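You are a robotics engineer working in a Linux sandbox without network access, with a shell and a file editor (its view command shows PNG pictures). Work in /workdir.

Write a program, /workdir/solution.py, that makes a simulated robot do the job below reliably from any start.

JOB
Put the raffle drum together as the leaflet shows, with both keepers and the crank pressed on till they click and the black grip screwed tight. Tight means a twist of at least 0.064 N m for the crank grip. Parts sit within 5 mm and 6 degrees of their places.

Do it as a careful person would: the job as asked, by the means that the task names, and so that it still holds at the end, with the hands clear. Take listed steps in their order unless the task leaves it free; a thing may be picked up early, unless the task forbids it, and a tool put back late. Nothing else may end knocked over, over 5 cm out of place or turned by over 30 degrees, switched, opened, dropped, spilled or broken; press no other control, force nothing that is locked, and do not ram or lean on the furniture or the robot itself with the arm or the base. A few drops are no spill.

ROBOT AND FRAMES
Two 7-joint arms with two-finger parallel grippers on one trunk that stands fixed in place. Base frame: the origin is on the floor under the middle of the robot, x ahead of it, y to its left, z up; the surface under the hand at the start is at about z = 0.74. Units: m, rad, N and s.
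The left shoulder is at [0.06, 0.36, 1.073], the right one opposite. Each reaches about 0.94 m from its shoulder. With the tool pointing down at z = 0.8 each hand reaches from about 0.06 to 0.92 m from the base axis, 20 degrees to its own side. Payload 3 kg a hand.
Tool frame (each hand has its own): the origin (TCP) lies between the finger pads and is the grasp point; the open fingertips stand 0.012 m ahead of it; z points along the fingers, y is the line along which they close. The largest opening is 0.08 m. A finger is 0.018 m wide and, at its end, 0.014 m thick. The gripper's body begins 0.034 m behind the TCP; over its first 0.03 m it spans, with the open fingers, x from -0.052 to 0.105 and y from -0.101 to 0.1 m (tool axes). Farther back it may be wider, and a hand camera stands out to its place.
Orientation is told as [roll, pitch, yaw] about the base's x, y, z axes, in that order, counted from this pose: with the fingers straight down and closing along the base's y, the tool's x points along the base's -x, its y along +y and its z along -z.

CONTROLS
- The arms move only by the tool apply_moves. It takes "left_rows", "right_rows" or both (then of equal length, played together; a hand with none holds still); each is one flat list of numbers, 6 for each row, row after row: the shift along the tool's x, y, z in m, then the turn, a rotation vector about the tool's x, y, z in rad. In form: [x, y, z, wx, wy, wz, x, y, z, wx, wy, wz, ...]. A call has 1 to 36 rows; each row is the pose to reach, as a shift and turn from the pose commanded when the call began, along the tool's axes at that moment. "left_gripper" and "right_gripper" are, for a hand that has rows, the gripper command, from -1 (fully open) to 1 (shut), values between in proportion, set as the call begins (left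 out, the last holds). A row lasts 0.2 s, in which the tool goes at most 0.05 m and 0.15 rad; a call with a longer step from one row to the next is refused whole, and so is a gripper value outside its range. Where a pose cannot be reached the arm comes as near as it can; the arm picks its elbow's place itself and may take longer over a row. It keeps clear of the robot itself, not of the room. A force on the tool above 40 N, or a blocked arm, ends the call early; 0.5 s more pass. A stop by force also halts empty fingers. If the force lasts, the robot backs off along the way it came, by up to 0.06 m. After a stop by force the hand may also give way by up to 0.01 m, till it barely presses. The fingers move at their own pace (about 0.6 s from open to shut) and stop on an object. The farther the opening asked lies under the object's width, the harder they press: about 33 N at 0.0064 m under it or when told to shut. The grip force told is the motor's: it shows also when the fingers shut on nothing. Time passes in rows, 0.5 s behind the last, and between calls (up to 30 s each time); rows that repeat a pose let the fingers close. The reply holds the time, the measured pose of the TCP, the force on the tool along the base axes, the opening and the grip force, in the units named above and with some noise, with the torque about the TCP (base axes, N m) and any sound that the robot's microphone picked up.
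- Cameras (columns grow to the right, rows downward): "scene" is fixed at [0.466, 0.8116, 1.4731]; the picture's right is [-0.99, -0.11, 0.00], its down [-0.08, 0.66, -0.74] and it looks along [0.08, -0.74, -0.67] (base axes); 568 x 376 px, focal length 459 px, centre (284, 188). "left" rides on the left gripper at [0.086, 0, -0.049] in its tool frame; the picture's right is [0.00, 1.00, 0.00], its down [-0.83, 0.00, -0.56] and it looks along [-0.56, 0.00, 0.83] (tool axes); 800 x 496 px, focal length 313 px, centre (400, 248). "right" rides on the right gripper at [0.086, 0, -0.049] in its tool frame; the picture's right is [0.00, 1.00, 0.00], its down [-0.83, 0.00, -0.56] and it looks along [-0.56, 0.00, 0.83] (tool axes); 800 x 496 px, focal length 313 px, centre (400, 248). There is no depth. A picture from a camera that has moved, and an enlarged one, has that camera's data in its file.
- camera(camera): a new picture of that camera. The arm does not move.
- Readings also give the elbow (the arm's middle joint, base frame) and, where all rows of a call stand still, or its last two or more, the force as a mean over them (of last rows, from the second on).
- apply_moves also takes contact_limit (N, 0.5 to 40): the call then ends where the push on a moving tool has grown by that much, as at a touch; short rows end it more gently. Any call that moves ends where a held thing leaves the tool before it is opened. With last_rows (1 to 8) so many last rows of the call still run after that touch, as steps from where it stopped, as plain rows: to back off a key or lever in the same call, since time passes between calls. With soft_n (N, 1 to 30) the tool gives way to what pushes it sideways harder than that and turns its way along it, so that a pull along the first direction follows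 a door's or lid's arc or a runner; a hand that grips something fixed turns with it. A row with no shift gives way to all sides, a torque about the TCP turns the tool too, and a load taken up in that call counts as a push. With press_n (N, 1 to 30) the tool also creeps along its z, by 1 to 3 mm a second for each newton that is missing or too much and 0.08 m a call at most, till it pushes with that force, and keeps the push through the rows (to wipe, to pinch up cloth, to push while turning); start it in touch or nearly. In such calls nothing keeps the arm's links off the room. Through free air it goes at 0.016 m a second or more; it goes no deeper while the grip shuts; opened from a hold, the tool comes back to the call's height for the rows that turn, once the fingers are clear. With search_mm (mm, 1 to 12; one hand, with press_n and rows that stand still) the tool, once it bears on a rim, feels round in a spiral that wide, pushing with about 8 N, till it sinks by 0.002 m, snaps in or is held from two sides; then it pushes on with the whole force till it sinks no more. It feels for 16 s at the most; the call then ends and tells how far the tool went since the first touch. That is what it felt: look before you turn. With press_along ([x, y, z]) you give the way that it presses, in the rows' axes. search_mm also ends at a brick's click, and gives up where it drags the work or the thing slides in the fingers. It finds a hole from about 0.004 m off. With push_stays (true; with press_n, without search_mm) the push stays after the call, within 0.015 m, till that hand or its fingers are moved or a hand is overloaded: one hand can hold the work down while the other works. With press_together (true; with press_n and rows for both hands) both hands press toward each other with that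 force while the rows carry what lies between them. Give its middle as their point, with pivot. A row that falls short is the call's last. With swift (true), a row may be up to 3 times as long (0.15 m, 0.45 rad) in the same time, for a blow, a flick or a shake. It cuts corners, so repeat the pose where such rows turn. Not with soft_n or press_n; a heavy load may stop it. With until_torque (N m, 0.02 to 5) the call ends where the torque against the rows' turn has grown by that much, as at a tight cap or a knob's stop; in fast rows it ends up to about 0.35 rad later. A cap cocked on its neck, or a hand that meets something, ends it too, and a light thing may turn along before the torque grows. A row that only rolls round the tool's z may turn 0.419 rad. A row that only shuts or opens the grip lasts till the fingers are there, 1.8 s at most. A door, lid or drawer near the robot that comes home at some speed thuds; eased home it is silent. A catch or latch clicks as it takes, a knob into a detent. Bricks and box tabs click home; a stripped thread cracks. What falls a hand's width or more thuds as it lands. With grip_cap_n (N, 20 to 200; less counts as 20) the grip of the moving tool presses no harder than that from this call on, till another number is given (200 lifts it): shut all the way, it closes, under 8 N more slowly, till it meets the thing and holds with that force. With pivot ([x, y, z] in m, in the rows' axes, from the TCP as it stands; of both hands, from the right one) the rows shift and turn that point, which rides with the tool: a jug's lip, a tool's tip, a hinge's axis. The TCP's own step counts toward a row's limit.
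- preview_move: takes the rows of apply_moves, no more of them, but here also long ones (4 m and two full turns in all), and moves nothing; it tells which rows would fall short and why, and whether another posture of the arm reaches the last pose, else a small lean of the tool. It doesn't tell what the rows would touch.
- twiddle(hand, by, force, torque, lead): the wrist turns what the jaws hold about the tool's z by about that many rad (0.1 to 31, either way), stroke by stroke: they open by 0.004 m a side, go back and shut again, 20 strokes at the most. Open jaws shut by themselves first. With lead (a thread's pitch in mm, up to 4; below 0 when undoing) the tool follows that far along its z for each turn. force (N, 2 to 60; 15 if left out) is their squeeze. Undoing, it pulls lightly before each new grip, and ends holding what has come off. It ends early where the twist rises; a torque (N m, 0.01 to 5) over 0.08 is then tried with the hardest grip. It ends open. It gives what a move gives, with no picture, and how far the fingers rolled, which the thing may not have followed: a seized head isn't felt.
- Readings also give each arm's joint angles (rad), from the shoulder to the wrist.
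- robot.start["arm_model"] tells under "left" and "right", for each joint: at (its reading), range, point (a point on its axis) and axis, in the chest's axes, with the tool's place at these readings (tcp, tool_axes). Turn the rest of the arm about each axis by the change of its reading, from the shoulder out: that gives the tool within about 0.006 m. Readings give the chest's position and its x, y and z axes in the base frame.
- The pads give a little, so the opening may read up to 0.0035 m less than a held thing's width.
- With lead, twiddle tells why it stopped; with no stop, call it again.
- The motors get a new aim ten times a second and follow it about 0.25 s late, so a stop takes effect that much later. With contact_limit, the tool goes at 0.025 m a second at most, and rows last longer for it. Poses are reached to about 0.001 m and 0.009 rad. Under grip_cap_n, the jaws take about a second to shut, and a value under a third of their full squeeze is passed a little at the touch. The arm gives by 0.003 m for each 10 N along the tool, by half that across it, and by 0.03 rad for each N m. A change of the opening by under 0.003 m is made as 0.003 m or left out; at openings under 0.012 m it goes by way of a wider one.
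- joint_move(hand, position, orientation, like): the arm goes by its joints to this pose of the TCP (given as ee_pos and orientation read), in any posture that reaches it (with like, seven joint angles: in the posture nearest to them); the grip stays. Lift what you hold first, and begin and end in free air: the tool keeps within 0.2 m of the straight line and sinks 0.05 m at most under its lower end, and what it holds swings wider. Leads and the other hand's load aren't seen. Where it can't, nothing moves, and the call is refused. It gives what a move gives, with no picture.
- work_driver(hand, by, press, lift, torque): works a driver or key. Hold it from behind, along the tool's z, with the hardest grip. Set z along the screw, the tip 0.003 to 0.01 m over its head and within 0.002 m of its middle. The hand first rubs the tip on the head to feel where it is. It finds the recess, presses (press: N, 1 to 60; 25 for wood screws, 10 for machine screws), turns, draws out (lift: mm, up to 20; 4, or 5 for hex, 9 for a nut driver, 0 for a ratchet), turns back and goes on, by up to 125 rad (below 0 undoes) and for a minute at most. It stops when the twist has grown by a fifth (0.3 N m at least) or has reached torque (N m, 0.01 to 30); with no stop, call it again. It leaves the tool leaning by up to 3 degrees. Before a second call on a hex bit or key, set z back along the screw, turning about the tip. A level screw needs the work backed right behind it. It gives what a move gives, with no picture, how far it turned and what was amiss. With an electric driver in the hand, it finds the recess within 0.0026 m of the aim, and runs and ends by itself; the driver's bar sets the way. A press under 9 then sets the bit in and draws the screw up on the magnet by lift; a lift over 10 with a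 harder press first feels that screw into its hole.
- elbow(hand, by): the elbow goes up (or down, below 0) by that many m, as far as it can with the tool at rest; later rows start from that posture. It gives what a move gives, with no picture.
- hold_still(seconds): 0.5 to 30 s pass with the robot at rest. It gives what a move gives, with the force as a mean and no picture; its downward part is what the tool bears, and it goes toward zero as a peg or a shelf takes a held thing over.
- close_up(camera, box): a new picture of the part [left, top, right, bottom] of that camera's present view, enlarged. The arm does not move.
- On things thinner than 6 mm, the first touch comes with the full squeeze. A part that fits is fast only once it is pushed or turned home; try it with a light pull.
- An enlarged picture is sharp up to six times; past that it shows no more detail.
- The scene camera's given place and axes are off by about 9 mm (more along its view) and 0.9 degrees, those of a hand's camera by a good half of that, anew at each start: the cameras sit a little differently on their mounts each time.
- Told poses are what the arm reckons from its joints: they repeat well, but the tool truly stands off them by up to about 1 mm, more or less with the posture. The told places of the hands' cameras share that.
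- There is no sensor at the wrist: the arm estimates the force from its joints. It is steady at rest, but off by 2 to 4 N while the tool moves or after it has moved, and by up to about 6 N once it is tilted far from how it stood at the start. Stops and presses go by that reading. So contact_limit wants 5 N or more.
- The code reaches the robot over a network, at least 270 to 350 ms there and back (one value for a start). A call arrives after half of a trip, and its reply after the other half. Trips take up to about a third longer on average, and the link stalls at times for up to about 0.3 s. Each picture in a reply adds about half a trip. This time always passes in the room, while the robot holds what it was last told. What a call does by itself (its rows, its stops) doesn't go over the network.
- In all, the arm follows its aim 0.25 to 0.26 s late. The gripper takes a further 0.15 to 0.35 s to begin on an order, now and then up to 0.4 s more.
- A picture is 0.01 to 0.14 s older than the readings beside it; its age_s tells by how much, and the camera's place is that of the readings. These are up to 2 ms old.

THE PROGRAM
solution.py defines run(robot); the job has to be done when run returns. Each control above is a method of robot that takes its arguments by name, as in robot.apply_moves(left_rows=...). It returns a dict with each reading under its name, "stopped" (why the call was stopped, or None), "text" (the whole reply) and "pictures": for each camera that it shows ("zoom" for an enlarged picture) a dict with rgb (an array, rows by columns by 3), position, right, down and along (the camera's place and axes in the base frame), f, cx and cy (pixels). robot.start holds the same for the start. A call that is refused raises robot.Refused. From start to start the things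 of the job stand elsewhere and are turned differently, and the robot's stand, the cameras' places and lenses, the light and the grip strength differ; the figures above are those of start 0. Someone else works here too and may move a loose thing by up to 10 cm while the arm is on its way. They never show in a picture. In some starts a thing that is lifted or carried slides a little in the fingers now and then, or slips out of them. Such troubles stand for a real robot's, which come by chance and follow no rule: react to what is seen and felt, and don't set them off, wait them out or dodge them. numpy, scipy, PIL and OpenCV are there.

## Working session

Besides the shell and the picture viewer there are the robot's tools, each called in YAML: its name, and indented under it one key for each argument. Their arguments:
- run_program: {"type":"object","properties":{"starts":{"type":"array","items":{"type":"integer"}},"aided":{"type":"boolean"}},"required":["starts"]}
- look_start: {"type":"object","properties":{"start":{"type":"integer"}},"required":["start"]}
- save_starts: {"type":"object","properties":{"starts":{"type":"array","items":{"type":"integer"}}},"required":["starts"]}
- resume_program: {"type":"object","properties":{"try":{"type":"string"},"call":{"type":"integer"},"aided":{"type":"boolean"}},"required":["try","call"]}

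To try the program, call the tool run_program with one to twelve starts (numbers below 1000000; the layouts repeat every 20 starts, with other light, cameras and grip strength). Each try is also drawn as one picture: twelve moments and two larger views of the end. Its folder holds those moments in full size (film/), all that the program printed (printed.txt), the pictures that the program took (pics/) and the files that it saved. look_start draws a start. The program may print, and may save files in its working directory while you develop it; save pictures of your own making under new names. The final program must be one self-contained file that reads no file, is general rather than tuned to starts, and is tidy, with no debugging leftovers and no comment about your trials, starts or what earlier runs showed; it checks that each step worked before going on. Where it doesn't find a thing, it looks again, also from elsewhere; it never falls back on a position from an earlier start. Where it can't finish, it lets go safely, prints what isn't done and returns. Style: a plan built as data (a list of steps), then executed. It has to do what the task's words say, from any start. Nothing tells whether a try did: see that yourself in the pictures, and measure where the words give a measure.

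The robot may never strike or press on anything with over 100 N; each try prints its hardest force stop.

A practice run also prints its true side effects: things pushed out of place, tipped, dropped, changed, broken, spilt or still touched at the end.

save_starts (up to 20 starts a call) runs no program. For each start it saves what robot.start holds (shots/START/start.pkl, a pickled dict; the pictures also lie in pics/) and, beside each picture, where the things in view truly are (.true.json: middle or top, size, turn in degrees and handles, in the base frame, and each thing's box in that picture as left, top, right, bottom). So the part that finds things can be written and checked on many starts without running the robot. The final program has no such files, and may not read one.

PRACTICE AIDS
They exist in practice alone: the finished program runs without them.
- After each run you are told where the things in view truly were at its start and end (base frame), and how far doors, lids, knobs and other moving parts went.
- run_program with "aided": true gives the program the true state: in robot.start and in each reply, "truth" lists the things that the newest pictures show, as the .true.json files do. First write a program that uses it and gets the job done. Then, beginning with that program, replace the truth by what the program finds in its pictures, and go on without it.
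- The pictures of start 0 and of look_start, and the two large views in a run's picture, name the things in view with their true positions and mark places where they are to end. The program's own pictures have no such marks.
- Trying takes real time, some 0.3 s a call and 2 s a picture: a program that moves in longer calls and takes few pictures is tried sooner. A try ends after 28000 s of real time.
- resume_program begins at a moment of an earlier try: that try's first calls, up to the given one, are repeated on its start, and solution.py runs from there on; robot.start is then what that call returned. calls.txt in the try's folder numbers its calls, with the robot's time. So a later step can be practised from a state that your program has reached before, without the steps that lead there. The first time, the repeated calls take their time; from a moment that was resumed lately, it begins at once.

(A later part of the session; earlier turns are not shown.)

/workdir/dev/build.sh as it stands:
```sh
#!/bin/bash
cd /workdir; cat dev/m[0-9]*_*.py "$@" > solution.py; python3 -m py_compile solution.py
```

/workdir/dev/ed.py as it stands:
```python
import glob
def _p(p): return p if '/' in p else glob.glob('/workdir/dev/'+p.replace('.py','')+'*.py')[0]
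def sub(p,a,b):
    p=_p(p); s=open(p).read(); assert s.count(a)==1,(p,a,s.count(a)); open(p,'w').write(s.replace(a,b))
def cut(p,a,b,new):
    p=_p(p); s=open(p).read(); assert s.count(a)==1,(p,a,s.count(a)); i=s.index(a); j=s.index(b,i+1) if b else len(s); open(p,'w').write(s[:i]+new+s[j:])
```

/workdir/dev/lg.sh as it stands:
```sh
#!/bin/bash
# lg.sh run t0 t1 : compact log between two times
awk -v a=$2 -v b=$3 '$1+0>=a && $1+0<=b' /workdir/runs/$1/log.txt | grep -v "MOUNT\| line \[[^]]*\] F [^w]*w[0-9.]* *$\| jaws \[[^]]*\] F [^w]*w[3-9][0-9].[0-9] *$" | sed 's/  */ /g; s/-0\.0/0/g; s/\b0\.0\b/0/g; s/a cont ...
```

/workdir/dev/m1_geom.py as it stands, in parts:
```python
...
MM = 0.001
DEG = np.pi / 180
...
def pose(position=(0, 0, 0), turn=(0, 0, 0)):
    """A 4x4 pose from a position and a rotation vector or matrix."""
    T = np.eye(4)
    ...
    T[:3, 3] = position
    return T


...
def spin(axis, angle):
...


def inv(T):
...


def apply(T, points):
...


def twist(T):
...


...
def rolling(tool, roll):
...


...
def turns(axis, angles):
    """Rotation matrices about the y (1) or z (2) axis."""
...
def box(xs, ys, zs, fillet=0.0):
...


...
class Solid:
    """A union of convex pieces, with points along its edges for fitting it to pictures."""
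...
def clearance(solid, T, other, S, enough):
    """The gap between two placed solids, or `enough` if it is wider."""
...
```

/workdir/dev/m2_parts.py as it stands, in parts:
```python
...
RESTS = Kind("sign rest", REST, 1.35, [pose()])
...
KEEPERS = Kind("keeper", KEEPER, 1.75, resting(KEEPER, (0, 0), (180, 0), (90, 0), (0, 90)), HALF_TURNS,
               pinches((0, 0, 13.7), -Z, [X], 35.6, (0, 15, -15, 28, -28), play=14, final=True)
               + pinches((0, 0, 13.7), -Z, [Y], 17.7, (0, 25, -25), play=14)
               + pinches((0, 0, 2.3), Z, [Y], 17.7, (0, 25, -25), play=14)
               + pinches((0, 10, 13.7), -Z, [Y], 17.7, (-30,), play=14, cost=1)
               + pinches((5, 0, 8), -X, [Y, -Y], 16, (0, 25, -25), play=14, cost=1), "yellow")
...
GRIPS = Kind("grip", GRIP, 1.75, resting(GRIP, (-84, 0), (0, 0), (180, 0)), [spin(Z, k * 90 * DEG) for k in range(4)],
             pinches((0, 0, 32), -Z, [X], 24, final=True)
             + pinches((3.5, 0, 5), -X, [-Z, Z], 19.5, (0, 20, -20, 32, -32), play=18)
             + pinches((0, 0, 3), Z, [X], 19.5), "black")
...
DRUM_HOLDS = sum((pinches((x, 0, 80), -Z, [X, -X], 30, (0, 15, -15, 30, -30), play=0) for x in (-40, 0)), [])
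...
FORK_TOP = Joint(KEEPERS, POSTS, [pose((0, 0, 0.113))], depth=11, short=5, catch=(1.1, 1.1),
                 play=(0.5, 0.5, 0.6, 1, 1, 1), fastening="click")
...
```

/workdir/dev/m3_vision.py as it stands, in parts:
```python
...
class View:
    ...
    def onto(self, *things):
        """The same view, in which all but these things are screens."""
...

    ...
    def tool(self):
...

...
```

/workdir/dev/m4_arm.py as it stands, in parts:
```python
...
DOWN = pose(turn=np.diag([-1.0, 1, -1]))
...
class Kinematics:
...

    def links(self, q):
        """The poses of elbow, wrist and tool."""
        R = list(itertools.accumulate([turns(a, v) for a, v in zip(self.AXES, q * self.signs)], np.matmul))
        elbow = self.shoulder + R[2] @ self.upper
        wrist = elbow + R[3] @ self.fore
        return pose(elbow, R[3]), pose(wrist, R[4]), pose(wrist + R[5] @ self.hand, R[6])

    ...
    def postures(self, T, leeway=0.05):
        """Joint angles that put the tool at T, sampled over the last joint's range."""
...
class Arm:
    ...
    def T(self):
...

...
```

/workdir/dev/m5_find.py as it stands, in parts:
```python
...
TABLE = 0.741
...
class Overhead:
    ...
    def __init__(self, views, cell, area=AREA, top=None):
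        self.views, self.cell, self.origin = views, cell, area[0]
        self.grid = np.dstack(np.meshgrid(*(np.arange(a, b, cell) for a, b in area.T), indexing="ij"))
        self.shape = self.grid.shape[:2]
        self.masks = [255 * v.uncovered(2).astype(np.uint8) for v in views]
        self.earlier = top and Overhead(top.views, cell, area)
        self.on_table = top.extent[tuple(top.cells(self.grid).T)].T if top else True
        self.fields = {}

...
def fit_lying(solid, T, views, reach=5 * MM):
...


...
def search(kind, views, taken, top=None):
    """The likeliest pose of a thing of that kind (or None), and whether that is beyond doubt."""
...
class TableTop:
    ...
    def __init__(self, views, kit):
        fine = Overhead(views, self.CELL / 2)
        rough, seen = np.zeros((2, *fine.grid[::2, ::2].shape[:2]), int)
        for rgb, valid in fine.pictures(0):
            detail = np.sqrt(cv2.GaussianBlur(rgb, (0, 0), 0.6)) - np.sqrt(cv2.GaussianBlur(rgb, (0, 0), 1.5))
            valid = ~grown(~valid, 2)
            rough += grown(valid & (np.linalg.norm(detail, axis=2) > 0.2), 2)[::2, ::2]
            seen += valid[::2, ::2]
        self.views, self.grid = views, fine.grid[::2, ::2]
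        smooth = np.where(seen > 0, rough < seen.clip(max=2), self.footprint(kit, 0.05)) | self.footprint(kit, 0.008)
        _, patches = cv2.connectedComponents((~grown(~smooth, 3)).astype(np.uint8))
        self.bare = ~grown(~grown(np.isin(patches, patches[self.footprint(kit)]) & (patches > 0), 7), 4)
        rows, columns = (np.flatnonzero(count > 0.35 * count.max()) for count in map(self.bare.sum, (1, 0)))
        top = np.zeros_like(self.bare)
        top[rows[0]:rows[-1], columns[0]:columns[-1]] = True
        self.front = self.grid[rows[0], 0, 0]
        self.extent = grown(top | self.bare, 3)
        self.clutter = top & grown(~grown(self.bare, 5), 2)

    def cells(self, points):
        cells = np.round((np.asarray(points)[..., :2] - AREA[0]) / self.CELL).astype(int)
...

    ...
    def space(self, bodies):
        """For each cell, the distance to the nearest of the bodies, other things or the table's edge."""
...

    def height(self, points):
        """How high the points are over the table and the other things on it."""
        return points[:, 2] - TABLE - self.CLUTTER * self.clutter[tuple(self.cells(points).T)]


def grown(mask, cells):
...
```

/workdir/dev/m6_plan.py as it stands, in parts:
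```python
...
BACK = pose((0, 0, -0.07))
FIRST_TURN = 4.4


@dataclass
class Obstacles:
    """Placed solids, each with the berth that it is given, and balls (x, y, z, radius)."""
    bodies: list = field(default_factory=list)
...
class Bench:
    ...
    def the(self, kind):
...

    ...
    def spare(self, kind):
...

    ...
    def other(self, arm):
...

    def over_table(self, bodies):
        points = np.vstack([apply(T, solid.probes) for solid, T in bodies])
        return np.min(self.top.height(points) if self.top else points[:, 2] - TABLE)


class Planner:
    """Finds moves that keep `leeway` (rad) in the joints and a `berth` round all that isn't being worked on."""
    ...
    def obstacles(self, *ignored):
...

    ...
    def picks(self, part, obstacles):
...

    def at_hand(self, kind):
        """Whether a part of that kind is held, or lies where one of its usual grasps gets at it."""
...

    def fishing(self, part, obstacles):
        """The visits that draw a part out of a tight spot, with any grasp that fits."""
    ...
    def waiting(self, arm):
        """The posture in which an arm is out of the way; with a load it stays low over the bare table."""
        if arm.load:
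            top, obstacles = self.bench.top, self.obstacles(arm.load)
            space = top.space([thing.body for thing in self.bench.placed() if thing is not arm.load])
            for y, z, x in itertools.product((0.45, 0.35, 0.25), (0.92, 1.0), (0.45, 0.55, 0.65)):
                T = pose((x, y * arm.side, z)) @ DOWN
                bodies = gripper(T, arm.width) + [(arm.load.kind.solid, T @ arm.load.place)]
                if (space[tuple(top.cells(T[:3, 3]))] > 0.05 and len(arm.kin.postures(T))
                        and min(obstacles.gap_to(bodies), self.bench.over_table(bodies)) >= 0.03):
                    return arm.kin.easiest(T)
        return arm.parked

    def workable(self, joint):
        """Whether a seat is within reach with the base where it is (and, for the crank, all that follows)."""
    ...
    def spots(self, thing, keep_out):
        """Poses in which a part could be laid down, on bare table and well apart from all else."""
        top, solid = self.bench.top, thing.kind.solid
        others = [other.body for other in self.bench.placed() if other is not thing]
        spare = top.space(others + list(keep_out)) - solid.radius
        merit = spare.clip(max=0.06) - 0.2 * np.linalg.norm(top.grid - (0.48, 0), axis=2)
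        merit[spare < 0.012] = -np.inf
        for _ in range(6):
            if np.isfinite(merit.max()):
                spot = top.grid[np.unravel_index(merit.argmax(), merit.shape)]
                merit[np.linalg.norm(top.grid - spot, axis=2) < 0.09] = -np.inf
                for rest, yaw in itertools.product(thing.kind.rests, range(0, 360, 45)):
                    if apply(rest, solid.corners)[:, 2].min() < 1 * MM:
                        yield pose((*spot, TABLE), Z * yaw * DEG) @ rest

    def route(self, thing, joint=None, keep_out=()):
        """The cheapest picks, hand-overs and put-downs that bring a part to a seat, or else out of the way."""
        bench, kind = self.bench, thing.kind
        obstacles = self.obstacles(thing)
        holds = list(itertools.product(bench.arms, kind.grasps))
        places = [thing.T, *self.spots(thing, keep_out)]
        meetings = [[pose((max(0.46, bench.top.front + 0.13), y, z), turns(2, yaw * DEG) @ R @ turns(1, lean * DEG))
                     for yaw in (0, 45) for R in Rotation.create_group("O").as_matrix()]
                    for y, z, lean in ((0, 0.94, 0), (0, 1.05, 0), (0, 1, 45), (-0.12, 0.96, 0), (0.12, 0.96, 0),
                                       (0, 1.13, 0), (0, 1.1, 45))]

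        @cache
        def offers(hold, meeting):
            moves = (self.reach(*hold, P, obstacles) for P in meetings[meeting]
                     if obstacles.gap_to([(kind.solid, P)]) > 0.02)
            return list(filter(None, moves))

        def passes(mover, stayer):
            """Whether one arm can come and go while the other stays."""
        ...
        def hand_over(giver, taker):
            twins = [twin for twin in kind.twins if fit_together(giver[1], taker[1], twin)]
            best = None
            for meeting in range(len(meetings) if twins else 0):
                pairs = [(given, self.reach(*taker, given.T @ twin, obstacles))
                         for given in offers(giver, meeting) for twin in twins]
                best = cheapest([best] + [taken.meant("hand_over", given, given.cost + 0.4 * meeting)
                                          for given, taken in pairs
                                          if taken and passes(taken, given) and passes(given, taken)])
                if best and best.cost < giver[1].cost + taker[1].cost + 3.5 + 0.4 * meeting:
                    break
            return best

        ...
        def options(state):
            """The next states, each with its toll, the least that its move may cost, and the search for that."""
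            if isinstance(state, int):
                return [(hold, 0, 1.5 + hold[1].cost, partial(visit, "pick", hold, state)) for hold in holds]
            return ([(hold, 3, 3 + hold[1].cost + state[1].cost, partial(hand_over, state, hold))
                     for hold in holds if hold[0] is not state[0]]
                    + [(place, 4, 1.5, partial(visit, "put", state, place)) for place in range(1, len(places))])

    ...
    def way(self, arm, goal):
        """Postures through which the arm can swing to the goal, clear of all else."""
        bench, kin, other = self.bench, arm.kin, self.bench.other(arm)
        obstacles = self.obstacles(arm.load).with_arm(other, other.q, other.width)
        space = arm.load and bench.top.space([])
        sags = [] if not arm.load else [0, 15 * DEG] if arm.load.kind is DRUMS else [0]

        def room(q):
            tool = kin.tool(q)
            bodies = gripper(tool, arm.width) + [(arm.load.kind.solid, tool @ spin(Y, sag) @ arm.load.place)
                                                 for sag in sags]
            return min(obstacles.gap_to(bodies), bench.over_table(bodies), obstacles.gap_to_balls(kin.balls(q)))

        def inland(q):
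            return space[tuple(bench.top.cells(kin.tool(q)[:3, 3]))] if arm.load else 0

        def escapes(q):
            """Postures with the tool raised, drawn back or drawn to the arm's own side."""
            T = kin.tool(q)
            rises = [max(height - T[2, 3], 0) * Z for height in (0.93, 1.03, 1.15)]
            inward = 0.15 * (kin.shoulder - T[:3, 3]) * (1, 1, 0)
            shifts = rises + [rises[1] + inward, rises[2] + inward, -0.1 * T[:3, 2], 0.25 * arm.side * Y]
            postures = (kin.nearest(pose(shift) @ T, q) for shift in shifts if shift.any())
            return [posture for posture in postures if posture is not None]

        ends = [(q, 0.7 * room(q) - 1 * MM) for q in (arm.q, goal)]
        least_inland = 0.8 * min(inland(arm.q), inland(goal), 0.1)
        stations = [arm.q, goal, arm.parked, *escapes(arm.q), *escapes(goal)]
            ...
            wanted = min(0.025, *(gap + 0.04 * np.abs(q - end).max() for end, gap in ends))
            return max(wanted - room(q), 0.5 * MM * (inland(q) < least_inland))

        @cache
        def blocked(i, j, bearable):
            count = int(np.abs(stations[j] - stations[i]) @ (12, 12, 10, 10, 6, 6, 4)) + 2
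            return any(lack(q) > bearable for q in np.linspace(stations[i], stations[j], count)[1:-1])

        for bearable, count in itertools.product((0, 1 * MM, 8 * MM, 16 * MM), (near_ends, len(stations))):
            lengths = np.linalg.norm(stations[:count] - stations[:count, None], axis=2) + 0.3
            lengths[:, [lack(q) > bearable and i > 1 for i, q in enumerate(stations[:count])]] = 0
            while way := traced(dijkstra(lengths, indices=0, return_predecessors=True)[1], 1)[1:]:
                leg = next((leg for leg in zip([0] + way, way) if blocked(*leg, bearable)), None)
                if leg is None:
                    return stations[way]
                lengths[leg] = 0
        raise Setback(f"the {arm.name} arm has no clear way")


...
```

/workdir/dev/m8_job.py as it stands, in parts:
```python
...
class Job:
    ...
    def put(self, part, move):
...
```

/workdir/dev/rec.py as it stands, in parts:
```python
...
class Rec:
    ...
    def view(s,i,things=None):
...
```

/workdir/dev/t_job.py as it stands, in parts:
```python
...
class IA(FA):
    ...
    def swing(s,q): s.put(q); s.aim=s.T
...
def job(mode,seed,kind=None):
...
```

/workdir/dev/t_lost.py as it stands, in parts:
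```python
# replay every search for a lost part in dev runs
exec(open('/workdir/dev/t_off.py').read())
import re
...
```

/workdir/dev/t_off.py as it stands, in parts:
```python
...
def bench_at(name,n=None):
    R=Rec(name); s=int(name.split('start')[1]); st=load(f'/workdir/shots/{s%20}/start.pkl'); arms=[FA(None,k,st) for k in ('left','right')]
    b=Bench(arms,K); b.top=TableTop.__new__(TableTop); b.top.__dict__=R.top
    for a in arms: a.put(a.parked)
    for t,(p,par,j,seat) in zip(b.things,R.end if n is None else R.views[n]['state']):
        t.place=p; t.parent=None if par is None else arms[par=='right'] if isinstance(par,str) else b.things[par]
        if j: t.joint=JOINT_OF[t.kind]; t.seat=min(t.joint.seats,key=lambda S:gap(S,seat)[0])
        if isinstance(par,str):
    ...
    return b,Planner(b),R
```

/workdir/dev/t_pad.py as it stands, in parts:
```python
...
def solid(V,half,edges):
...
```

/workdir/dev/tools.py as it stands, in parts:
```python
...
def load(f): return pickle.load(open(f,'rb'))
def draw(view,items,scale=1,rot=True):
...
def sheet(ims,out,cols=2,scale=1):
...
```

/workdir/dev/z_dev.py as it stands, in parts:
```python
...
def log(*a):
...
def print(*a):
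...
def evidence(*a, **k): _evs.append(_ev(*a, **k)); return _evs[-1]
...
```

```bash
cd /workdir && export OMP_NUM_THREADS=1 OPENBLAS_NUM_THREADS=1 && RAW=1 python dev/rec.py 033_start209 54 56
```

```text
(no output)
```

View /workdir/pics/a.png

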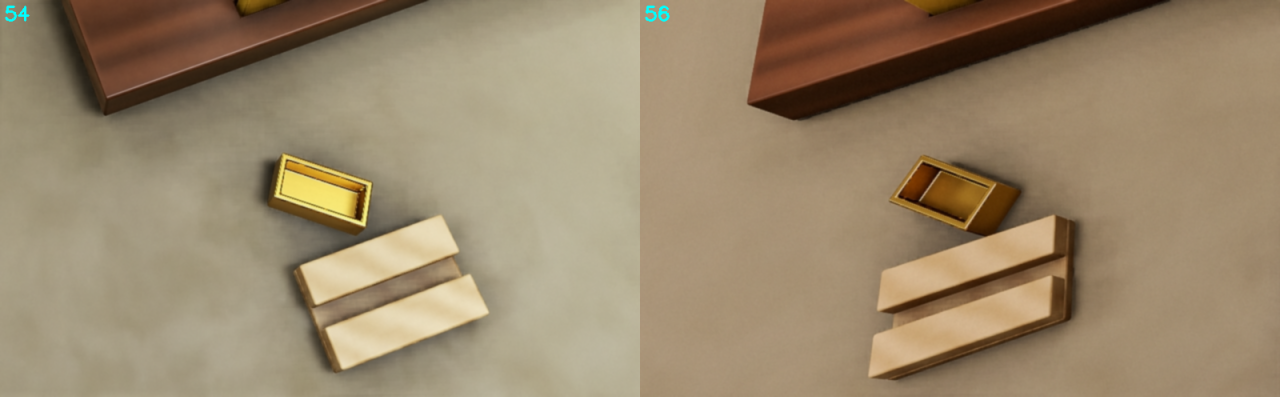

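```bash
cd /workdir && export OMP_NUM_THREADS=1 OPENBLAS_NUM_THREADS=1 && cat > /tmp/t.py <<'E'
exec(open('/workdir/dev/t_off.py').read())
b,P,R=bench_at('033_start209',None)
k=b.spare(KEEPERS)[0]; r=b.the(RESTS)
print(k.T.round(3), r.T[:3,3], clearance(*k.body,*r.body,0.1))
print('hand',P.at_hand(KEEPERS),[(KEEPERS.grasps.index(m.grasp),m.arm.name,round(m.cost,1)) for m in P.picks(k,P.obstacles(k)) if m])
print('fish',len([m for m in P.fishing(k,P.obstacles(k)) if m]))
print('work',P.workable(FORK_TOP),Planner(b,0.1).workable(FORK_TOP))
print('route',[(m.action,m.arm.name,round(m.cost,1)) for m in P.route(k,FORK_TOP) or []])
E
time python /tmp/t.py; W=150 dev/lg.sh 033_start209 502 503; W=150 dev/lg.sh 033_start209 577 579
```

```text
[[ 0.942 -0.334 -0.     0.365]
 [-0.334 -0.942 -0.     0.112]
 [-0.     0.    -1.     0.757]
 [ 0.     0.     0.     1.   ]] [0.349 0.095 0.743] -0.005087348422192104
hand False []
fish 0
work True True
route []
 502.2 examine keeper [54, 55, 56, 57] ([0.367, 0.111, 0.758], [0, 0, -1.0])
 502.2 BRING keeper keeper
 502.2 PICK keeper left g[0] c0.9 at[0.397, 0.384, 0.74]
 502.2 TAKE keeper left g[0] c0.9 at[0.397, 0.384, 0.74]
 578.1 sight base [62] 0.00/0.00 [0 0 0 | 0 0 0] 
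 578.1 sight post [62] 0.00/0.00 [0 -0.8 0.3 | 0.5 0 0.2] seat[0 0 0 | 0 0 0]
 578.1 sight keeper [62] 1.00/0.74 [0.4 -0.2 -0.2 | 0.1 0.8 0.4] seat[0.4 -0.2 -0.2 | 0.1 0.8 0.4]
 578.1 MAKE_ROOM keeper
 578.1 PRINT Setback while trying to press both keepers on till they click: found no way to get at the place of the keeper.
 578.1 SURVEY
real	0m1.349s
user	0m1.280s
sys	0m0.059s
```

```bash
cd /workdir && cat > dev/t_slips.py <<'E'
import glob,re,sys,pickle,numpy as np
for d in sorted(glob.glob('/workdir/runs/0[23]*')):
    if d.split('/')[-1]<(sys.argv[1:] or ['027'])[0]: continue
    try: L=open(d+'/log.txt').read().split('\n')
    except: continue
    for n,l in enumerate(L):
        if 'PRINT' in l and 'slipped' in l:
            k=re.search(r'the (\w+) slipped',l).group(1)
            act=[x.split()[1] for x in L[:n] if x.split()[1:2] and x.split()[1] in ('PICK','SEAT','PUT','HAND_OVER')][-1]
            pk=[x for x in L[:n] if ' PICK ' in x][-1].split(' at')[-1]
            ex=next((x.split('] (')[-1].split('], ')[0] for x in L[n:n+40] if 'examine '+k in x),'LOST')
            print(d.split('start')[-1],k,act,'from',pk.replace(' ',''),'to',ex.replace(' ','')[:40],'front %.2f'%pickle.load(open(d+'/rec.pkl','rb'))[2]['front'])
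E
python dev/t_slips.py
```

```text
65 post HAND_OVER from [0.586,-0.286,0.748] to [0.548,-0.125,0.749 front 0.34
67 keeper SEAT from [0.36,0.262,0.742] to [0.562,0.26,0.74 front 0.29
76 post PICK from [0.478,-0.207,0.748] to [0.475,-0.207,0.748 front 0.28
78 sign PICK from [0.369,0.141,0.746] to 261.4examinesign[30,31,32,33]False front 0.34
89 sign PICK from [0.354,0.107,0.746] to [0.356,0.108,0.745 front 0.28
96 post HAND_OVER from [0.479,-0.207,0.749] to LOST front 0.29
106 post SEAT from [0.71,-0.225,0.748] to [0.825,0.17,0.746 front 0.49
106 post SEAT from [0.825,0.17,0.746] to 459.2examinepost[56,57,58,59]False front 0.49
113 sign SEAT from [0.435,0.075,0.746] to [0.482,0.093,0.747 front 0.39
113 sign PUT from [0.482,0.094,0.748] to [0.53,-0.195,0.745 front 0.39
118 crank SEAT from [0.432,-0.114,0.742] to [0.431,-0.124,0.744 front 0.34
118 grip SEAT from [0.348,-0.0,0.753] to [0.43,0.005,0.75 front 0.34
119 post PICK from [0.746,-0.128,0.749] to [0.745,-0.127,0.749 front 0.49
119 crank SEAT from [0.563,-0.156,0.743] to [0.739,-0.201,0.754 front 0.49
119 crank PUT from [0.739,-0.201,0.754] to [0.61,-0.163,0.751 front 0.49
119 grip PICK from [0.554,-0.122,0.751] to [0.522,-0.06,0.75 front 0.49
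122 keeper SEAT from [0.583,0.386,0.743] to [0.675,0.536,0.755 front 0.44
122 grip SEAT from [0.476,-0.109,0.751] to [0.823,0.465,0.745 front 0.44
127 post HAND_OVER from [0.602,-0.186,0.748] to [0.481,-0.224,0.749 front 0.28
135 drum SEAT from [0.61,0.264,0.796] to [0.696,0.341,0.796 front 0.44
138 crank SEAT from [0.431,-0.114,0.741] to [0.368,0.008,0.742 front 0.34
209 drum PICK from [0.527,0.339,0.795] to [0.533,0.336,0.795 front 0.28
209 keeper SEAT from [0.365,0.249,0.743] to [0.367,0.111,0.758 front 0.28
214 sign PICK from [0.429,0.193,0.746] to [0.428,0.192,0.745 front 0.39
214 drum PICK from [0.656,0.346,0.795] to [0.648,0.339,0.795 front 0.39
217 drum PICK from [0.566,0.406,0.794] to [0.571,0.393,0.795 front 0.28
221 grip PUT from [0.518,-0.256,0.75] to LOST front 0.34
222 post PICK from [0.654,-0.246,0.748] to [0.646,-0.244,0.748 front 0.44
222 keeper SEAT from [0.586,0.386,0.74] to [0.522,0.234,0.752 front 0.44
232 post PICK from [0.606,-0.3,0.749] to [0.591,-0.303,0.751 front 0.34
239 grip PUT from [0.665,-0.285,0.749] to [0.585,-0.111,0.751 front 0.49
```

```bash
cd /workdir && cat dev/jb.sh; cat dev/t_job.py; sed -n 6,40p dev/t_plan.py | cut -c1-220
```

```text
#!/bin/bash
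# dev/jb.sh mode seeds...
export OMP_NUM_THREADS=1 OPENBLAS_NUM_THREADS=1; cd /workdir; m=$1; shift
echo "$@" | xargs -n 1 -P 2 timeout 400 python3 dev/t_job.py $m 2>&1
# the real Job on ideal arms and ideal sight. usage: t_job.py mode seeds...   mode: plain | move | drop
import sys; _a=sys.argv; sys.argv=['x']
exec(open('/workdir/dev/t_plan.py').read()); sys.argv=_a
import types, traceback
class Rob:
    class Refused(Exception): pass
    def twiddle(s,**k): return dict(stopped='twist',text='')
def dls(k,T,q):
    for _ in range(25):
        A=k.tool(q); e=twist(inv(A)@T)
        if np.abs(e).max()<3e-4: return q
        J=np.array([twist(inv(A)@k.tool(q+1e-4*d))/1e-4 for d in np.eye(7)]).T
        w=np.minimum(q-k.low,k.high-q).clip(0.01,0.3)/0.3; Jw=J*w
        q=(q+w*(Jw.T@np.linalg.solve(Jw@Jw.T+1e-5*np.eye(6),e))).clip(k.low+0.02,k.high-0.02)
class IA(FA):
    def follow(s,poses,pace=0,touch=None):
        for T in poses:
            A=s.aim; n=int(np.ceil(max(*np.divide(gap(A,T),(0.025,0.15)),1)))
            for i in range(n):
                q=dls(s.kin,blend(A,T,(i+1)/n),s.q)
                if q is None: s.aim=s.T; raise Setback('short %s:%d %s %s'%(sys._getframe(1).f_code.co_name,sys._getframe(1).f_lineno,s.q.round(2),np.round(gap(s.T,T),3)))
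                s.put(q)
            s.aim=T
        if sys._getframe(1).f_code.co_name=='press_home': s.clicks+=1
        return sys._getframe(1).f_code.co_name in('steady','start_thread')
    def jaws(s,o): s.put(s.q,o or (s.grasp.width if s.grasp else 0))
    def swing(s,q): s.put(q); s.aim=s.T
class IJ(Job):
    def survey(s):
        s.park(); s.hatch_is_known=True; s.bench.the(BASES).place[2,3]=TABLE
        for t,T in s.lost.items(): t.lay(T)
        s.lost={}
    def must_see(s,*a): pass
    def watch(s,arm,*a): return types.SimpleNamespace(camera=arm.T)
    def inspect(s): s.park()
def look(*a,**k): pass
def in_sight(*a): return False
def locate(*a): return True
def aim_at_guide(*a): pass
OUT=[]
def _t(name):
    f=getattr(Job,name)
    def g(s,*a,**k):
        m=next((x for x in a if isinstance(x,Move)),None)
        if name=='pick' and s.event and a[0].kind is s.event[1]:
            s.event[2]-=1
            if s.event[2]<0: s.happen(a[0],m)
        if name not in('pick','seat','hand_over') or m.cost>3: OUT.append(name[:4]+(':'+a[0].kind.name[0] if a and isinstance(a[0],Thing) else '')+('(%.0f)'%m.cost if m and m.cost>3 else ''))
        r=f(s,*a,**k)
        if name=='seat': OUT.append(a[0].kind.name[0].upper()+'|')
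        return r
    setattr(IJ,name,g)
for n in 'pick hand_over put seat make_room set_down'.split():
    if hasattr(Job,n): _t(n)
def happen(s,t,m):
    mode,b,rng=s.event[0],s.bench,s.rng; s.event=None; base=b.the(BASES); j=JOINT_OF[t.kind]
    host,seat=b.free_seats(j)[0]; goal=(host.T@seat)[:2,3]
    for _ in range(300):
        if mode=='move': a=rng.uniform(0,7); T=pose(np.r_[np.cos(a),np.sin(a),0]*rng.uniform(0.04,0.1))@t.T
        else:
            at=apply(t.T,t.kind.solid.centre)[:2]; at=at+(goal-at)*rng.uniform(0,1)+rng.normal(0,0.035,2)
            rests=t.kind.rests[t.kind is SIGNS:]
            T=pose((*at,TABLE),Z*rng.uniform(0,7))@rests[rng.integers(len(rests))]
            if BASE.distance(apply(inv(base.T),[(*at,TABLE+0.014)]))[0]<-0.003: T=pose(0.0262*Z)@T
        if all(clearance(t.kind.solid,T,*o.body,0.01)>(0.003 if mode=='move' else -0.0005) for o in b.placed() if o is not t and not(o.kind is RESTS and t.kind is SIGNS and mode=='move')) and (b.top.bare|(mode=='drop')&~b.top.clutter&grown(b.top.bare,3))[b.top.footprint([(t.kind.solid,T)])].all(): break
    if t.kind is SIGNS and mode=='move': b.the(RESTS).place=T@inv(SIGNS.rests[0])
    OUT.append('*%s%s*'%(t.kind.name,np.round(apply(inv(base.T)@T,t.kind.solid.centre)*1000).astype(int).tolist())); s.lost[t]=T; t.lay(None); s.hit=t
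    raise Setback('event')
IJ.happen=happen
def job(mode,seed,kind=None):
    j=IJ.__new__(IJ); j.bench=b=mk(seed if mode=='plain' else seed%20); j.planner=Planner(b); j.hatch_is_known=j.grip_is_tight=False; j.lost={}
    for a in b.arms: a.__class__=IA; a.robot=Rob(); a.aim=a.T
    j.rng=np.random.default_rng(seed); kinds=[POSTS,POSTS,SIGNS,DRUMS,KEEPERS,KEEPERS,CRANKS,GRIPS]; i=j.rng.integers(8)
    j.event=None if mode=='plain' else [mode,kinds[i],int(i in(1,5))]
    OUT[:]=[]; t0=time.time(); bad=0; ok=False
    while bad<3 and not ok:
        try:
            for st in PLAN: getattr(j,st.skill.__name__)(*st.arguments)
            ok=True
        except Setback as e:
            if str(e)!='event': bad+=1; OUT.append('!'+str(e).replace('found no way to','no')+'!')
        except Exception: OUT.append(traceback.format_exc()[-600:]); break
    print(seed,'ok' if ok and not bad else 'rough' if ok else 'FAIL',' '.join(OUT),'%.0fs'%(time.time()-t0),flush=True); return j
if sys.argv[0].endswith('t_job.py'):
    for s in sys.argv[2:]: job(sys.argv[1],int(s))
class FA(Arm):
    @property
    def T(s): return s.kin.tool(s.q)
    def put(s,q,w=None):
        s.readings[s.name+'_joint angles']=q
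        if w is not None: s.readings[s.name+'_width']=w
def mk(s):
    st=load(f'/workdir/shots/{s%20}/start.pkl'); arms=[FA(None,n,st) for n in ('left','right')]
    b=Bench(arms,K); Ts,top=load(f'/workdir/dev/data/w{20+s%20}.pk')
    for t,T in zip(b.things,Ts): t.place=pose(MM*Z)@T
    b.top=TableTop.__new__(TableTop); b.top.__dict__=top; b.top.bare=~grown(~grown(b.top.bare,4),4)
    for a in arms: a.put(a.parked)
    if s>=20:
        rng=np.random.default_rng(s)
        for t in b.things:
            if t.kind in (LEAFLETS,SIGNS,RESTS): continue
            for _ in range(60):
                c=pose(apply(t.T,t.kind.solid.centre)); a=rng.uniform(-np.pi,np.pi)*(1 if t.kind not in (POSTS,DRUMS) or s>=1000 else 0.1)
                T=pose((*rng.uniform(-0.06,0.06,2),0))@c@spin(Z,a)@inv(c)@t.T
                if b.top.space([o.body for o in b.things if o is not t])[b.top.footprint([(t.kind.solid,T)])].min()>0.018: t.place=T; break
    return b
def desc(m,kind): return '%s:%s%d(%.1f)'%(m.action[:4],m.arm.name[0].upper(),kind.grasps.index(m.grasp),m.cost)
def walk(s,ways=True):
    b=mk(s); P=Planner(b); out=[]; base=b.the(BASES); t00=time.time()
    def go(a,q,w):
        if ways:
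            try:
                a.put(a.q,w); n=len(P.way(a,q))
                if n>3: out.append('way%d'%n)
            except Setback: out.append('NOWAY')
        a.put(q,w)
    def do(t,r,joint):
        for m in r:
            a=m.arm; o=b.other(a); out.append(desc(m,t.kind))
            if m.action!='hand_over': go(o,o.parked,None)
```

```bash
cd /workdir && export OMP_NUM_THREADS=1 OPENBLAS_NUM_THREADS=1 && mkdir -p dev/bak33 && cp dev/m[0-9]*.py dev/bak33/ && cat dev/tools.py | head -12 && cat > /tmp/e.py <<'E'
exec(open('dev/ed.py').read())
sub('m4','''    def links(self, q):
        """The poses of elbow, wrist and tool."""
        R = list(itertools.accumulate([turns(a, v) for a, v in zip(self.AXES, q * self.signs)], np.matmul))
''','''    def attitudes(self, q):
        return list(itertools.accumulate(map(turns, self.AXES, np.moveaxis(q * self.signs, -1, 0)), np.matmul))

    def carry(self, Q, point):
        """Where a point that rides with the tool is in each of many postures."""
        R = self.attitudes(Q)
        return self.shoulder + R[2] @ self.upper + R[3] @ self.fore + R[5] @ self.hand + R[6] @ point

    def links(self, q):
        """The poses of elbow, wrist and tool."""
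        R = self.attitudes(q)
''')
sub('m6','''    def over_table(self, bodies):''','''    def peril(self, part, points):
        """How bad (0 to 1) it would be if the part fell from these points: it might go over the table's edge, hit
        other people's things or set the grip rolling."""
        safety = self.top.inland(points)
        for grip in set(self.spare(GRIPS)) - {part}:
            apart = np.linalg.norm((points - grip.T[:3, 3])[..., :2], axis=-1)
            safety = np.minimum(safety, apart + 0.1 * self.top.inland(grip.T[:3, 3]))
        return np.exp(-safety / (0.04 + 0.25 * np.abs(points[..., 2] - TABLE)))

    def over_table(self, bodies):''')
sub('m5','''    def height(self, points):
        """How high the points are over the table and the other things on it."""
        return points[:, 2] - TABLE - self.CLUTTER * self.clutter[tuple(self.cells(points).T)]
''','''    def under(self, points, chart):
        return chart[tuple(np.moveaxis(self.cells(points), -1, 0))]

    def inland(self, points):
        """How far the points are from the table's edge and the other things on it."""
        return self.under(points, self.space([]))

    def height(self, points):
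        """How high the points are over the table and the other things on it."""
        return points[:, 2] - TABLE - self.CLUTTER * self.under(points, self.clutter)
''')
sub('m5','top.extent[tuple(top.cells(self.grid).T)].T if top','top.under(self.grid, top.extent) if top')
p='dev/t_job.py'; s=open(p).read()
s=s.replace("    def swing(s,q): s.put(q); s.aim=s.T","""    def swing(s,q):
        if s.load:
            p=JB[0].bench.peril(s.load,s.kin.carry(np.linspace(s.q,q,20),apply(s.load.place,s.load.kind.solid.centre))); w=np.abs(q-s.q).max()*2+1
            RISK.append((w,w*p.mean(),w*(p>0.6).mean(),w*p.mean()*(s.load.kind is GRIPS)))
        s.put(q); s.aim=s.T
RISK=[]; JB=[]""")
s=s.replace("OUT[:]=[]; t0","OUT[:]=[]; RISK[:]=[]; JB[:]=[j]; t0")
s=s.replace("'%.0fs'%(time.time()-t0),flush","'%.0fs'%(time.time()-t0),'R',*np.sum(RISK,0).round(1),flush")
open(p,'w').write(s)
E
python /tmp/e.py; dev/build.sh dev/z_dev.py; cat > dev/rs.sh <<'E'
#!/bin/bash
awk '{n++; t+=$(NF-5); a+=$(NF-3); b+=$(NF-2); c+=$(NF-1); d+=$NF; if($2!="ok") print} END{printf "n %d cpu %.0f time %.0f risk %.1f high %.1f grip %.1f\n",n,t/n,a/n,b/n,c/n,d/n}' $1 | cut -c1-260
E
chmod +x dev/rs.sh; dev/jb.sh plain $(seq 0 19) > /tmp/j0.txt; dev/rs.sh /tmp/j0.txt
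```

```text
import pickle,glob,sys,os
for _m in sorted(glob.glob('/workdir/dev/m[0-9]*_*.py')): exec(compile(open(_m).read(),_m,'exec'))
np.set_printoptions(precision=3,suppress=True,linewidth=170)
def load(f): return pickle.load(open(f,'rb'))
def draw(view,items,scale=1,rot=True):
    im=np.ascontiguousarray(view.rgb.clip(0,255).astype(np.uint8)[...,::-1])
    im=cv2.resize(im,None,fx=scale,fy=scale,interpolation=cv2.INTER_CUBIC)
    for solid,T in items:
        m=Matches(view,solid,T,4,most=500)
        if not len(m.at): continue
        miss=m.misses(T)[0]
        for p,e in zip(view.project(apply(T,m.at)),miss):
15 rough P| P| S| D| K| K| make put:c C| G| !the right arm has no clear way! 31s R 91.1 30.9 11.8 9.1
n 20 cpu 26 time 74 risk 19.5 high 2.2 grip 5.3
```

```bash
cd /workdir && export OMP_NUM_THREADS=1 OPENBLAS_NUM_THREADS=1 && cat > /tmp/e.py <<'E'
exec(open('dev/ed.py').read())
sub('m5','''        return self.under(points, self.space([]))
''','''        return self.under(points, self.clear)
''')
sub('m5','''        self.clutter = top & grown(~grown(self.bare, 5), 2)
''','''        self.clutter = top & grown(~grown(self.bare, 5), 2)
        self.clear = self.space([])
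''')
sub('m6','''        space = arm.load and bench.top.space([])
''','')
sub('m6','''            return space[tuple(bench.top.cells(kin.tool(q)[:3, 3]))] if arm.load else 0
''','''            return bench.top.inland(kin.tool(q)[:3, 3]) if arm.load else 0
''')
sub('m6','''            """Postures with the tool raised, drawn back or drawn to the arm's own side."""''','''            """Postures with the tool raised, drawn back, drawn to the arm's own side or sent farther inland."""''')
sub('m6','''-0.1 * T[:3, 2], 0.25 * arm.side * Y]
''','''-0.1 * T[:3, 2], 0.25 * arm.side * Y]
            if arm.load:
                around = np.array([r * turns(2, a * DEG) @ X for r in (0.07, 0.14) for a in range(0, 360, 30)])
                safest = around[bench.peril(arm.load, T[:3, 3] + around).argmin()]
                shifts += [safest + (height - T[2, 3]) * Z for height in (0.87, 0.95, 1.05)]
''')
sub('m6','''        for bearable, count in itertools.product((0, 1 * MM, 8 * MM, 16 * MM), (near_ends, len(stations))):
            lengths = np.linalg.norm(stations[:count] - stations[:count, None], axis=2) + 0.3
''','''        tolls = np.linalg.norm(stations - stations[:, None], axis=2) + 0.3
        if arm.load:
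            middle = apply(arm.load.place, arm.load.kind.solid.centre)
            perils = bench.peril(arm.load, kin.carry(np.linspace(stations, stations[:, None], 9), middle))
            tolls *= 1 + 30 * np.mean(perils ** 2, axis=0)
        for bearable, count in itertools.product((0, 1 * MM, 8 * MM, 16 * MM), (near_ends, len(stations))[bool(arm.load):]):
            lengths = tolls[:count, :count].copy()
''')
sub('m6','''        merit = spare.clip(max=0.06) - 0.2 * np.linalg.norm(top.grid - (0.48, 0), axis=2)
''','''        peril = self.bench.peril(thing, np.insert(top.grid, 2, TABLE + 0.06, axis=2))
        merit = spare.clip(max=0.06) - 0.2 * np.linalg.norm(top.grid - (0.48, 0), axis=2) - 0.15 * peril
''')
sub('m6','''                    + [(place, 4, 1.5, partial(visit, "put", state, place)) for place in range(1, len(places))])''',
'''                    + [(place, 4 + 8 * bench.peril(thing, places[place][:3, 3] + 0.05 * Z), 1.5,
                        partial(visit, "put", state, place)) for place in range(1, len(places))])''')
for p in ('dev/t_plan.py','dev/t_off.py'):
    s=open(p).read()
    s=s.replace("b.top.bare=~grown(~grown(b.top.bare,4),4)","b.top.bare=~grown(~grown(b.top.bare,4),4); b.top.clear=b.top.space([])").replace("b.top.__dict__=R.top","b.top.__dict__=R.top; b.top.clear=b.top.space([])")
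    open(p,'w').write(s)
E
python /tmp/e.py; dev/jb.sh plain $(seq 0 19) > /tmp/j1.txt; dev/rs.sh /tmp/j1.txt
```

```text
15 rough P| P| S| D| K| K| make put:c C| G| !the right arm has no clear way! 33s R 100.1 19.6 3.4 6.4
n 20 cpu 27 time 77 risk 12.7 high 0.3 grip 3.2
```

```bash
cd /workdir && export OMP_NUM_THREADS=1 OPENBLAS_NUM_THREADS=1 && cat > /tmp/e.py <<'E'
exec(open('dev/ed.py').read())
sub('m6','''        meetings = [[pose((max(0.46, bench.top.front + 0.13), y, z), turns(2, yaw * DEG) @ R @ turns(1, lean * DEG))
                     for yaw in (0, 45) for R in Rotation.create_group("O").as_matrix()]
                    for y, z, lean in ((0, 0.94, 0), (0, 1.05, 0), (0, 1, 45), (-0.12, 0.96, 0), (0.12, 0.96, 0),
                                       (0, 1.13, 0), (0, 1.1, 45))]
''','''        meetings = self.meetings(thing)
''')
sub('m6','''for P in meetings[meeting]
''','''for P in meetings[meeting][1]
''')
sub('m6','''            for meeting in range(len(meetings) if twins else 0):
''','''            for meeting, (toll, _) in enumerate(meetings if twins else []):
''')
sub('m6','given.cost + 0.4 * meeting)','given.cost + toll)')
sub('m6','3.5 + 0.4 * meeting:','3.5 + toll:')
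sub('m6','''    def route(self, thing, joint=None, keep_out=()):''','''    def meetings(self, thing):
        """The places for a hand-over, best first: each one's toll, and the poses that the part may have there."""
        meetings = []
        for (x, y, z), lean, toll in MEETINGS:
            point = np.array((max(0.46, self.bench.top.front + 0.13) + x, y, z))
            poses = [pose(point, turns(2, yaw * DEG) @ R @ turns(1, lean * DEG))
                     for yaw in (0, 45) for R in Rotation.create_group("O").as_matrix()]
            meetings.append((toll + 12 * self.bench.peril(thing, point) ** 2, poses))
        return sorted(meetings, key=lambda meeting: meeting[0])

    def route(self, thing, joint=None, keep_out=()):''')
sub('m6','''FIRST_TURN = 4.4
''','''FIRST_TURN = 4.4
# Places for a hand-over (x counted from the nearest that is well over the table), the part's lean and a toll.
MEETINGS = [((0, 0, 0.94), 0, 0), ((0.07, 0, 0.94), 0, 0.1), ((0.07, -0.14, 0.94), 0, 0.3), ((0.07, 0.14, 0.94), 0, 0.3),
            ((0, 0, 1.05), 0, 0.4), ((0, 0, 1), 45, 0.8), ((0, -0.12, 0.96), 0, 1.2), ((0, 0.12, 0.96), 0, 1.2),
            ((0, 0, 1.13), 0, 1.6), ((0, 0, 1.1), 45, 2)]
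''')
sub('m6','''            for y, z, x in itertools.product((0.45, 0.35, 0.25), (0.92, 1.0), (0.45, 0.55, 0.65)):
                T = pose((x, y * arm.side, z)) @ DOWN
''','''            places = np.array(list(itertools.product((0.45, 0.55, 0.65), (0.45, 0.35, 0.25), (0.92, 1.0))))
            places[:, 1] *= arm.side
            for place in places[np.argsort(self.bench.peril(arm.load, places) - np.abs(places[:, 1]))]:
                T = pose(place) @ DOWN
''')
sub('m6','if (space[tuple(top.cells(T[:3, 3]))] > 0.05','if (top.under(place, space) > 0.05')
E
python /tmp/e.py; dev/jb.sh plain $(seq 0 19) > /tmp/j2.txt; dev/rs.sh /tmp/j2.txt; sort -n /tmp/j2.txt | cut -c1-150 | head -20
```

```text
15 rough P| P| S| D| K| K| make put:c C| G| !the right arm has no clear way! 33s R 99.7 16.5 1.6 3.7
n 20 cpu 28 time 77 risk 12.1 high 0.2 grip 2.9
0 ok P| P| S| D| K| K| C| G| 20s R 56.0 9.8 0.0 1.5
1 ok P| P| S| D| K| K| put:c C| put:g G| 29s R 99.6 16.8 0.8 3.8
2 ok P| P| S| D| K| K| put:c C| G| 22s R 77.6 11.9 0.1 3.9
3 ok P| P| S| D| K| K| C| G| 24s R 69.6 11.2 0.0 1.6
4 ok P| P| S| D| K| K| make make C| hand:g(4) G| 22s R 79.2 12.9 0.0 4.7
5 ok P| P| S| D| K| K| make put:c C| G| 37s R 82.9 10.3 0.0 1.5
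6 ok P| P| S| D| K| K| make C| put:g G| 29s R 86.0 12.8 0.0 2.6
7 ok P| P| make S| D| K| K| make C| put:g G| 37s R 100.3 16.1 0.0 5.3
8 ok P| P| S| D| K| K| make make C| put:g G| 22s R 73.3 9.8 0.0 2.7
9 ok P| P| S| D| K| K| make C| G| 24s R 63.0 11.9 0.9 2.6
10 ok P| P| S| D| K| K| C| put:g G| 29s R 67.4 8.7 0.0 2.8
11 ok put:c P| P| S| D| K| K| put:c C| G| 22s R 82.9 12.6 0.0 2.6
12 ok put:k P| P| S| D| K| K| C| put:g G| 34s R 76.4 10.8 0.0 4.3
13 ok put:k P| P| S| D| K| K| C| put:g put:g G| 34s R 78.7 11.3 0.2 2.7
14 ok P| P| S| D| K| K| make C| G| 25s R 83.7 12.2 0.0 2.5
15 rough P| P| S| D| K| K| make put:c C| G| !the right arm has no clear way! 33s R 99.7 16.5 1.6 3.7
16 ok P| P| S| D| K| K| make C| G| 28s R 66.1 9.6 0.0 2.4
17 ok P| P| S| D| K| K| C| put:g G| 30s R 80.5 17.0 0.9 3.2
18 ok P| P| S| D| K| K| C| G| 23s R 67.5 11.6 0.2 1.9
19 ok P| P| S| D| K| K| C| put:g G| 26s R 58.9 7.8 0.1 1.7
```

```bash
cd /workdir && export OMP_NUM_THREADS=1 OPENBLAS_NUM_THREADS=1 && grep -c "put:g" /tmp/j0.txt; cat > /tmp/t.py <<'E'
exec(open('/workdir/dev/t_job.py').read())
_w=Planner.way
def w(s,arm,goal):
    try: return _w(s,arm,goal)
    except Setback:
        print([f.name+':%d'%f.lineno for f in traceback.extract_stack()[2:]]); o=s.bench.other(arm)
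        print(arm.name,arm.T[:3,3],arm.T[:3,2],arm.q,goal,o.T[:3,3],o.grasp in DRUM_HOLDS,o.q); raise
Planner.way=w
job('plain',15)
E
python /tmp/t.py
```

```text
9
['turn_crank:398', 'park:56', 'travel:47', 'w:6']
right [0.519 0.162 0.922] [ 0.712 -0.702  0.   ] [ 0.879  1.156  0.506  1.136 -1.738  2.093 -2.968] [-0.241 -0.736 -0.162  2.601 -0.114  1.272 -0.328] [0.671 0.011 0.919] True [ 0.389  0.64   0.159  1.547 -0.116  0.964 -0.195]
15 rough P| P| S| D| K| K| make put:c C| G| !the right arm has no clear way! 34s R 99.7 16.5 1.6 3.7
```

```bash
cd /workdir && export OMP_NUM_THREADS=1 OPENBLAS_NUM_THREADS=1 && cat > /tmp/t.py <<'E'
exec(open('/workdir/dev/t_off.py').read())
b,P,R=bench_at('033_start209',None); r=b.the(RESTS)
V=[R.view(i,b.things).onto(r) for i in (54,55,56,57)]
def mkr(L=30,W=18,g=4,h=13.5,p=5): return Solid([box((-L,L),(g,W),(0,h),0.7),box((-L,L),(-W,-g),(0,h),0.7),box((-L,L),(-g,g),(0,p))],spacing=1.5)
S=mkr(); f=max(fit_lying(S,pose((x,y,0))@r.T@spin(Z,a),V,4*MM) for x in np.arange(-16,17,8)*MM for y in np.arange(-16,17,8)*MM for a in (-.15,0,.15))
print(f.score,twist(inv(r.T)@f.T)); par=dict(L=30,W=18,g=4,h=13.5,p=5)
for it in range(2):
  for k in par:
    c=[(evidence(S:=mkr(**{**par,k:par[k]+d}),(ff:=fit_lying(S,f.T,V,2*MM)).T,V),par[k]+d,ff) for d in (-1,-.5,0,.5,1)]
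    e,par[k],f=max(c,key=lambda x:x[0])
  print(par,f.score,f.T[2,3])
sheet([draw(v,[(mkr(**par),f.T)]) for v in V[::2]],'/workdir/pics/a.png',2,0.8)
E
python /tmp/t.py
```

```text
0.5489130434782609 [ 0.003 -0.017 -0.002  0.    -0.     0.117]
{'L': 29.5, 'W': 18, 'g': 3.5, 'h': 13.5, 'p': 4.5} 0.5505415162454874 0.7403756669413222
{'L': 29.5, 'W': 18, 'g': 3.5, 'h': 13.0, 'p': 4.5} 0.5522522522522523 0.7407537387672167
```

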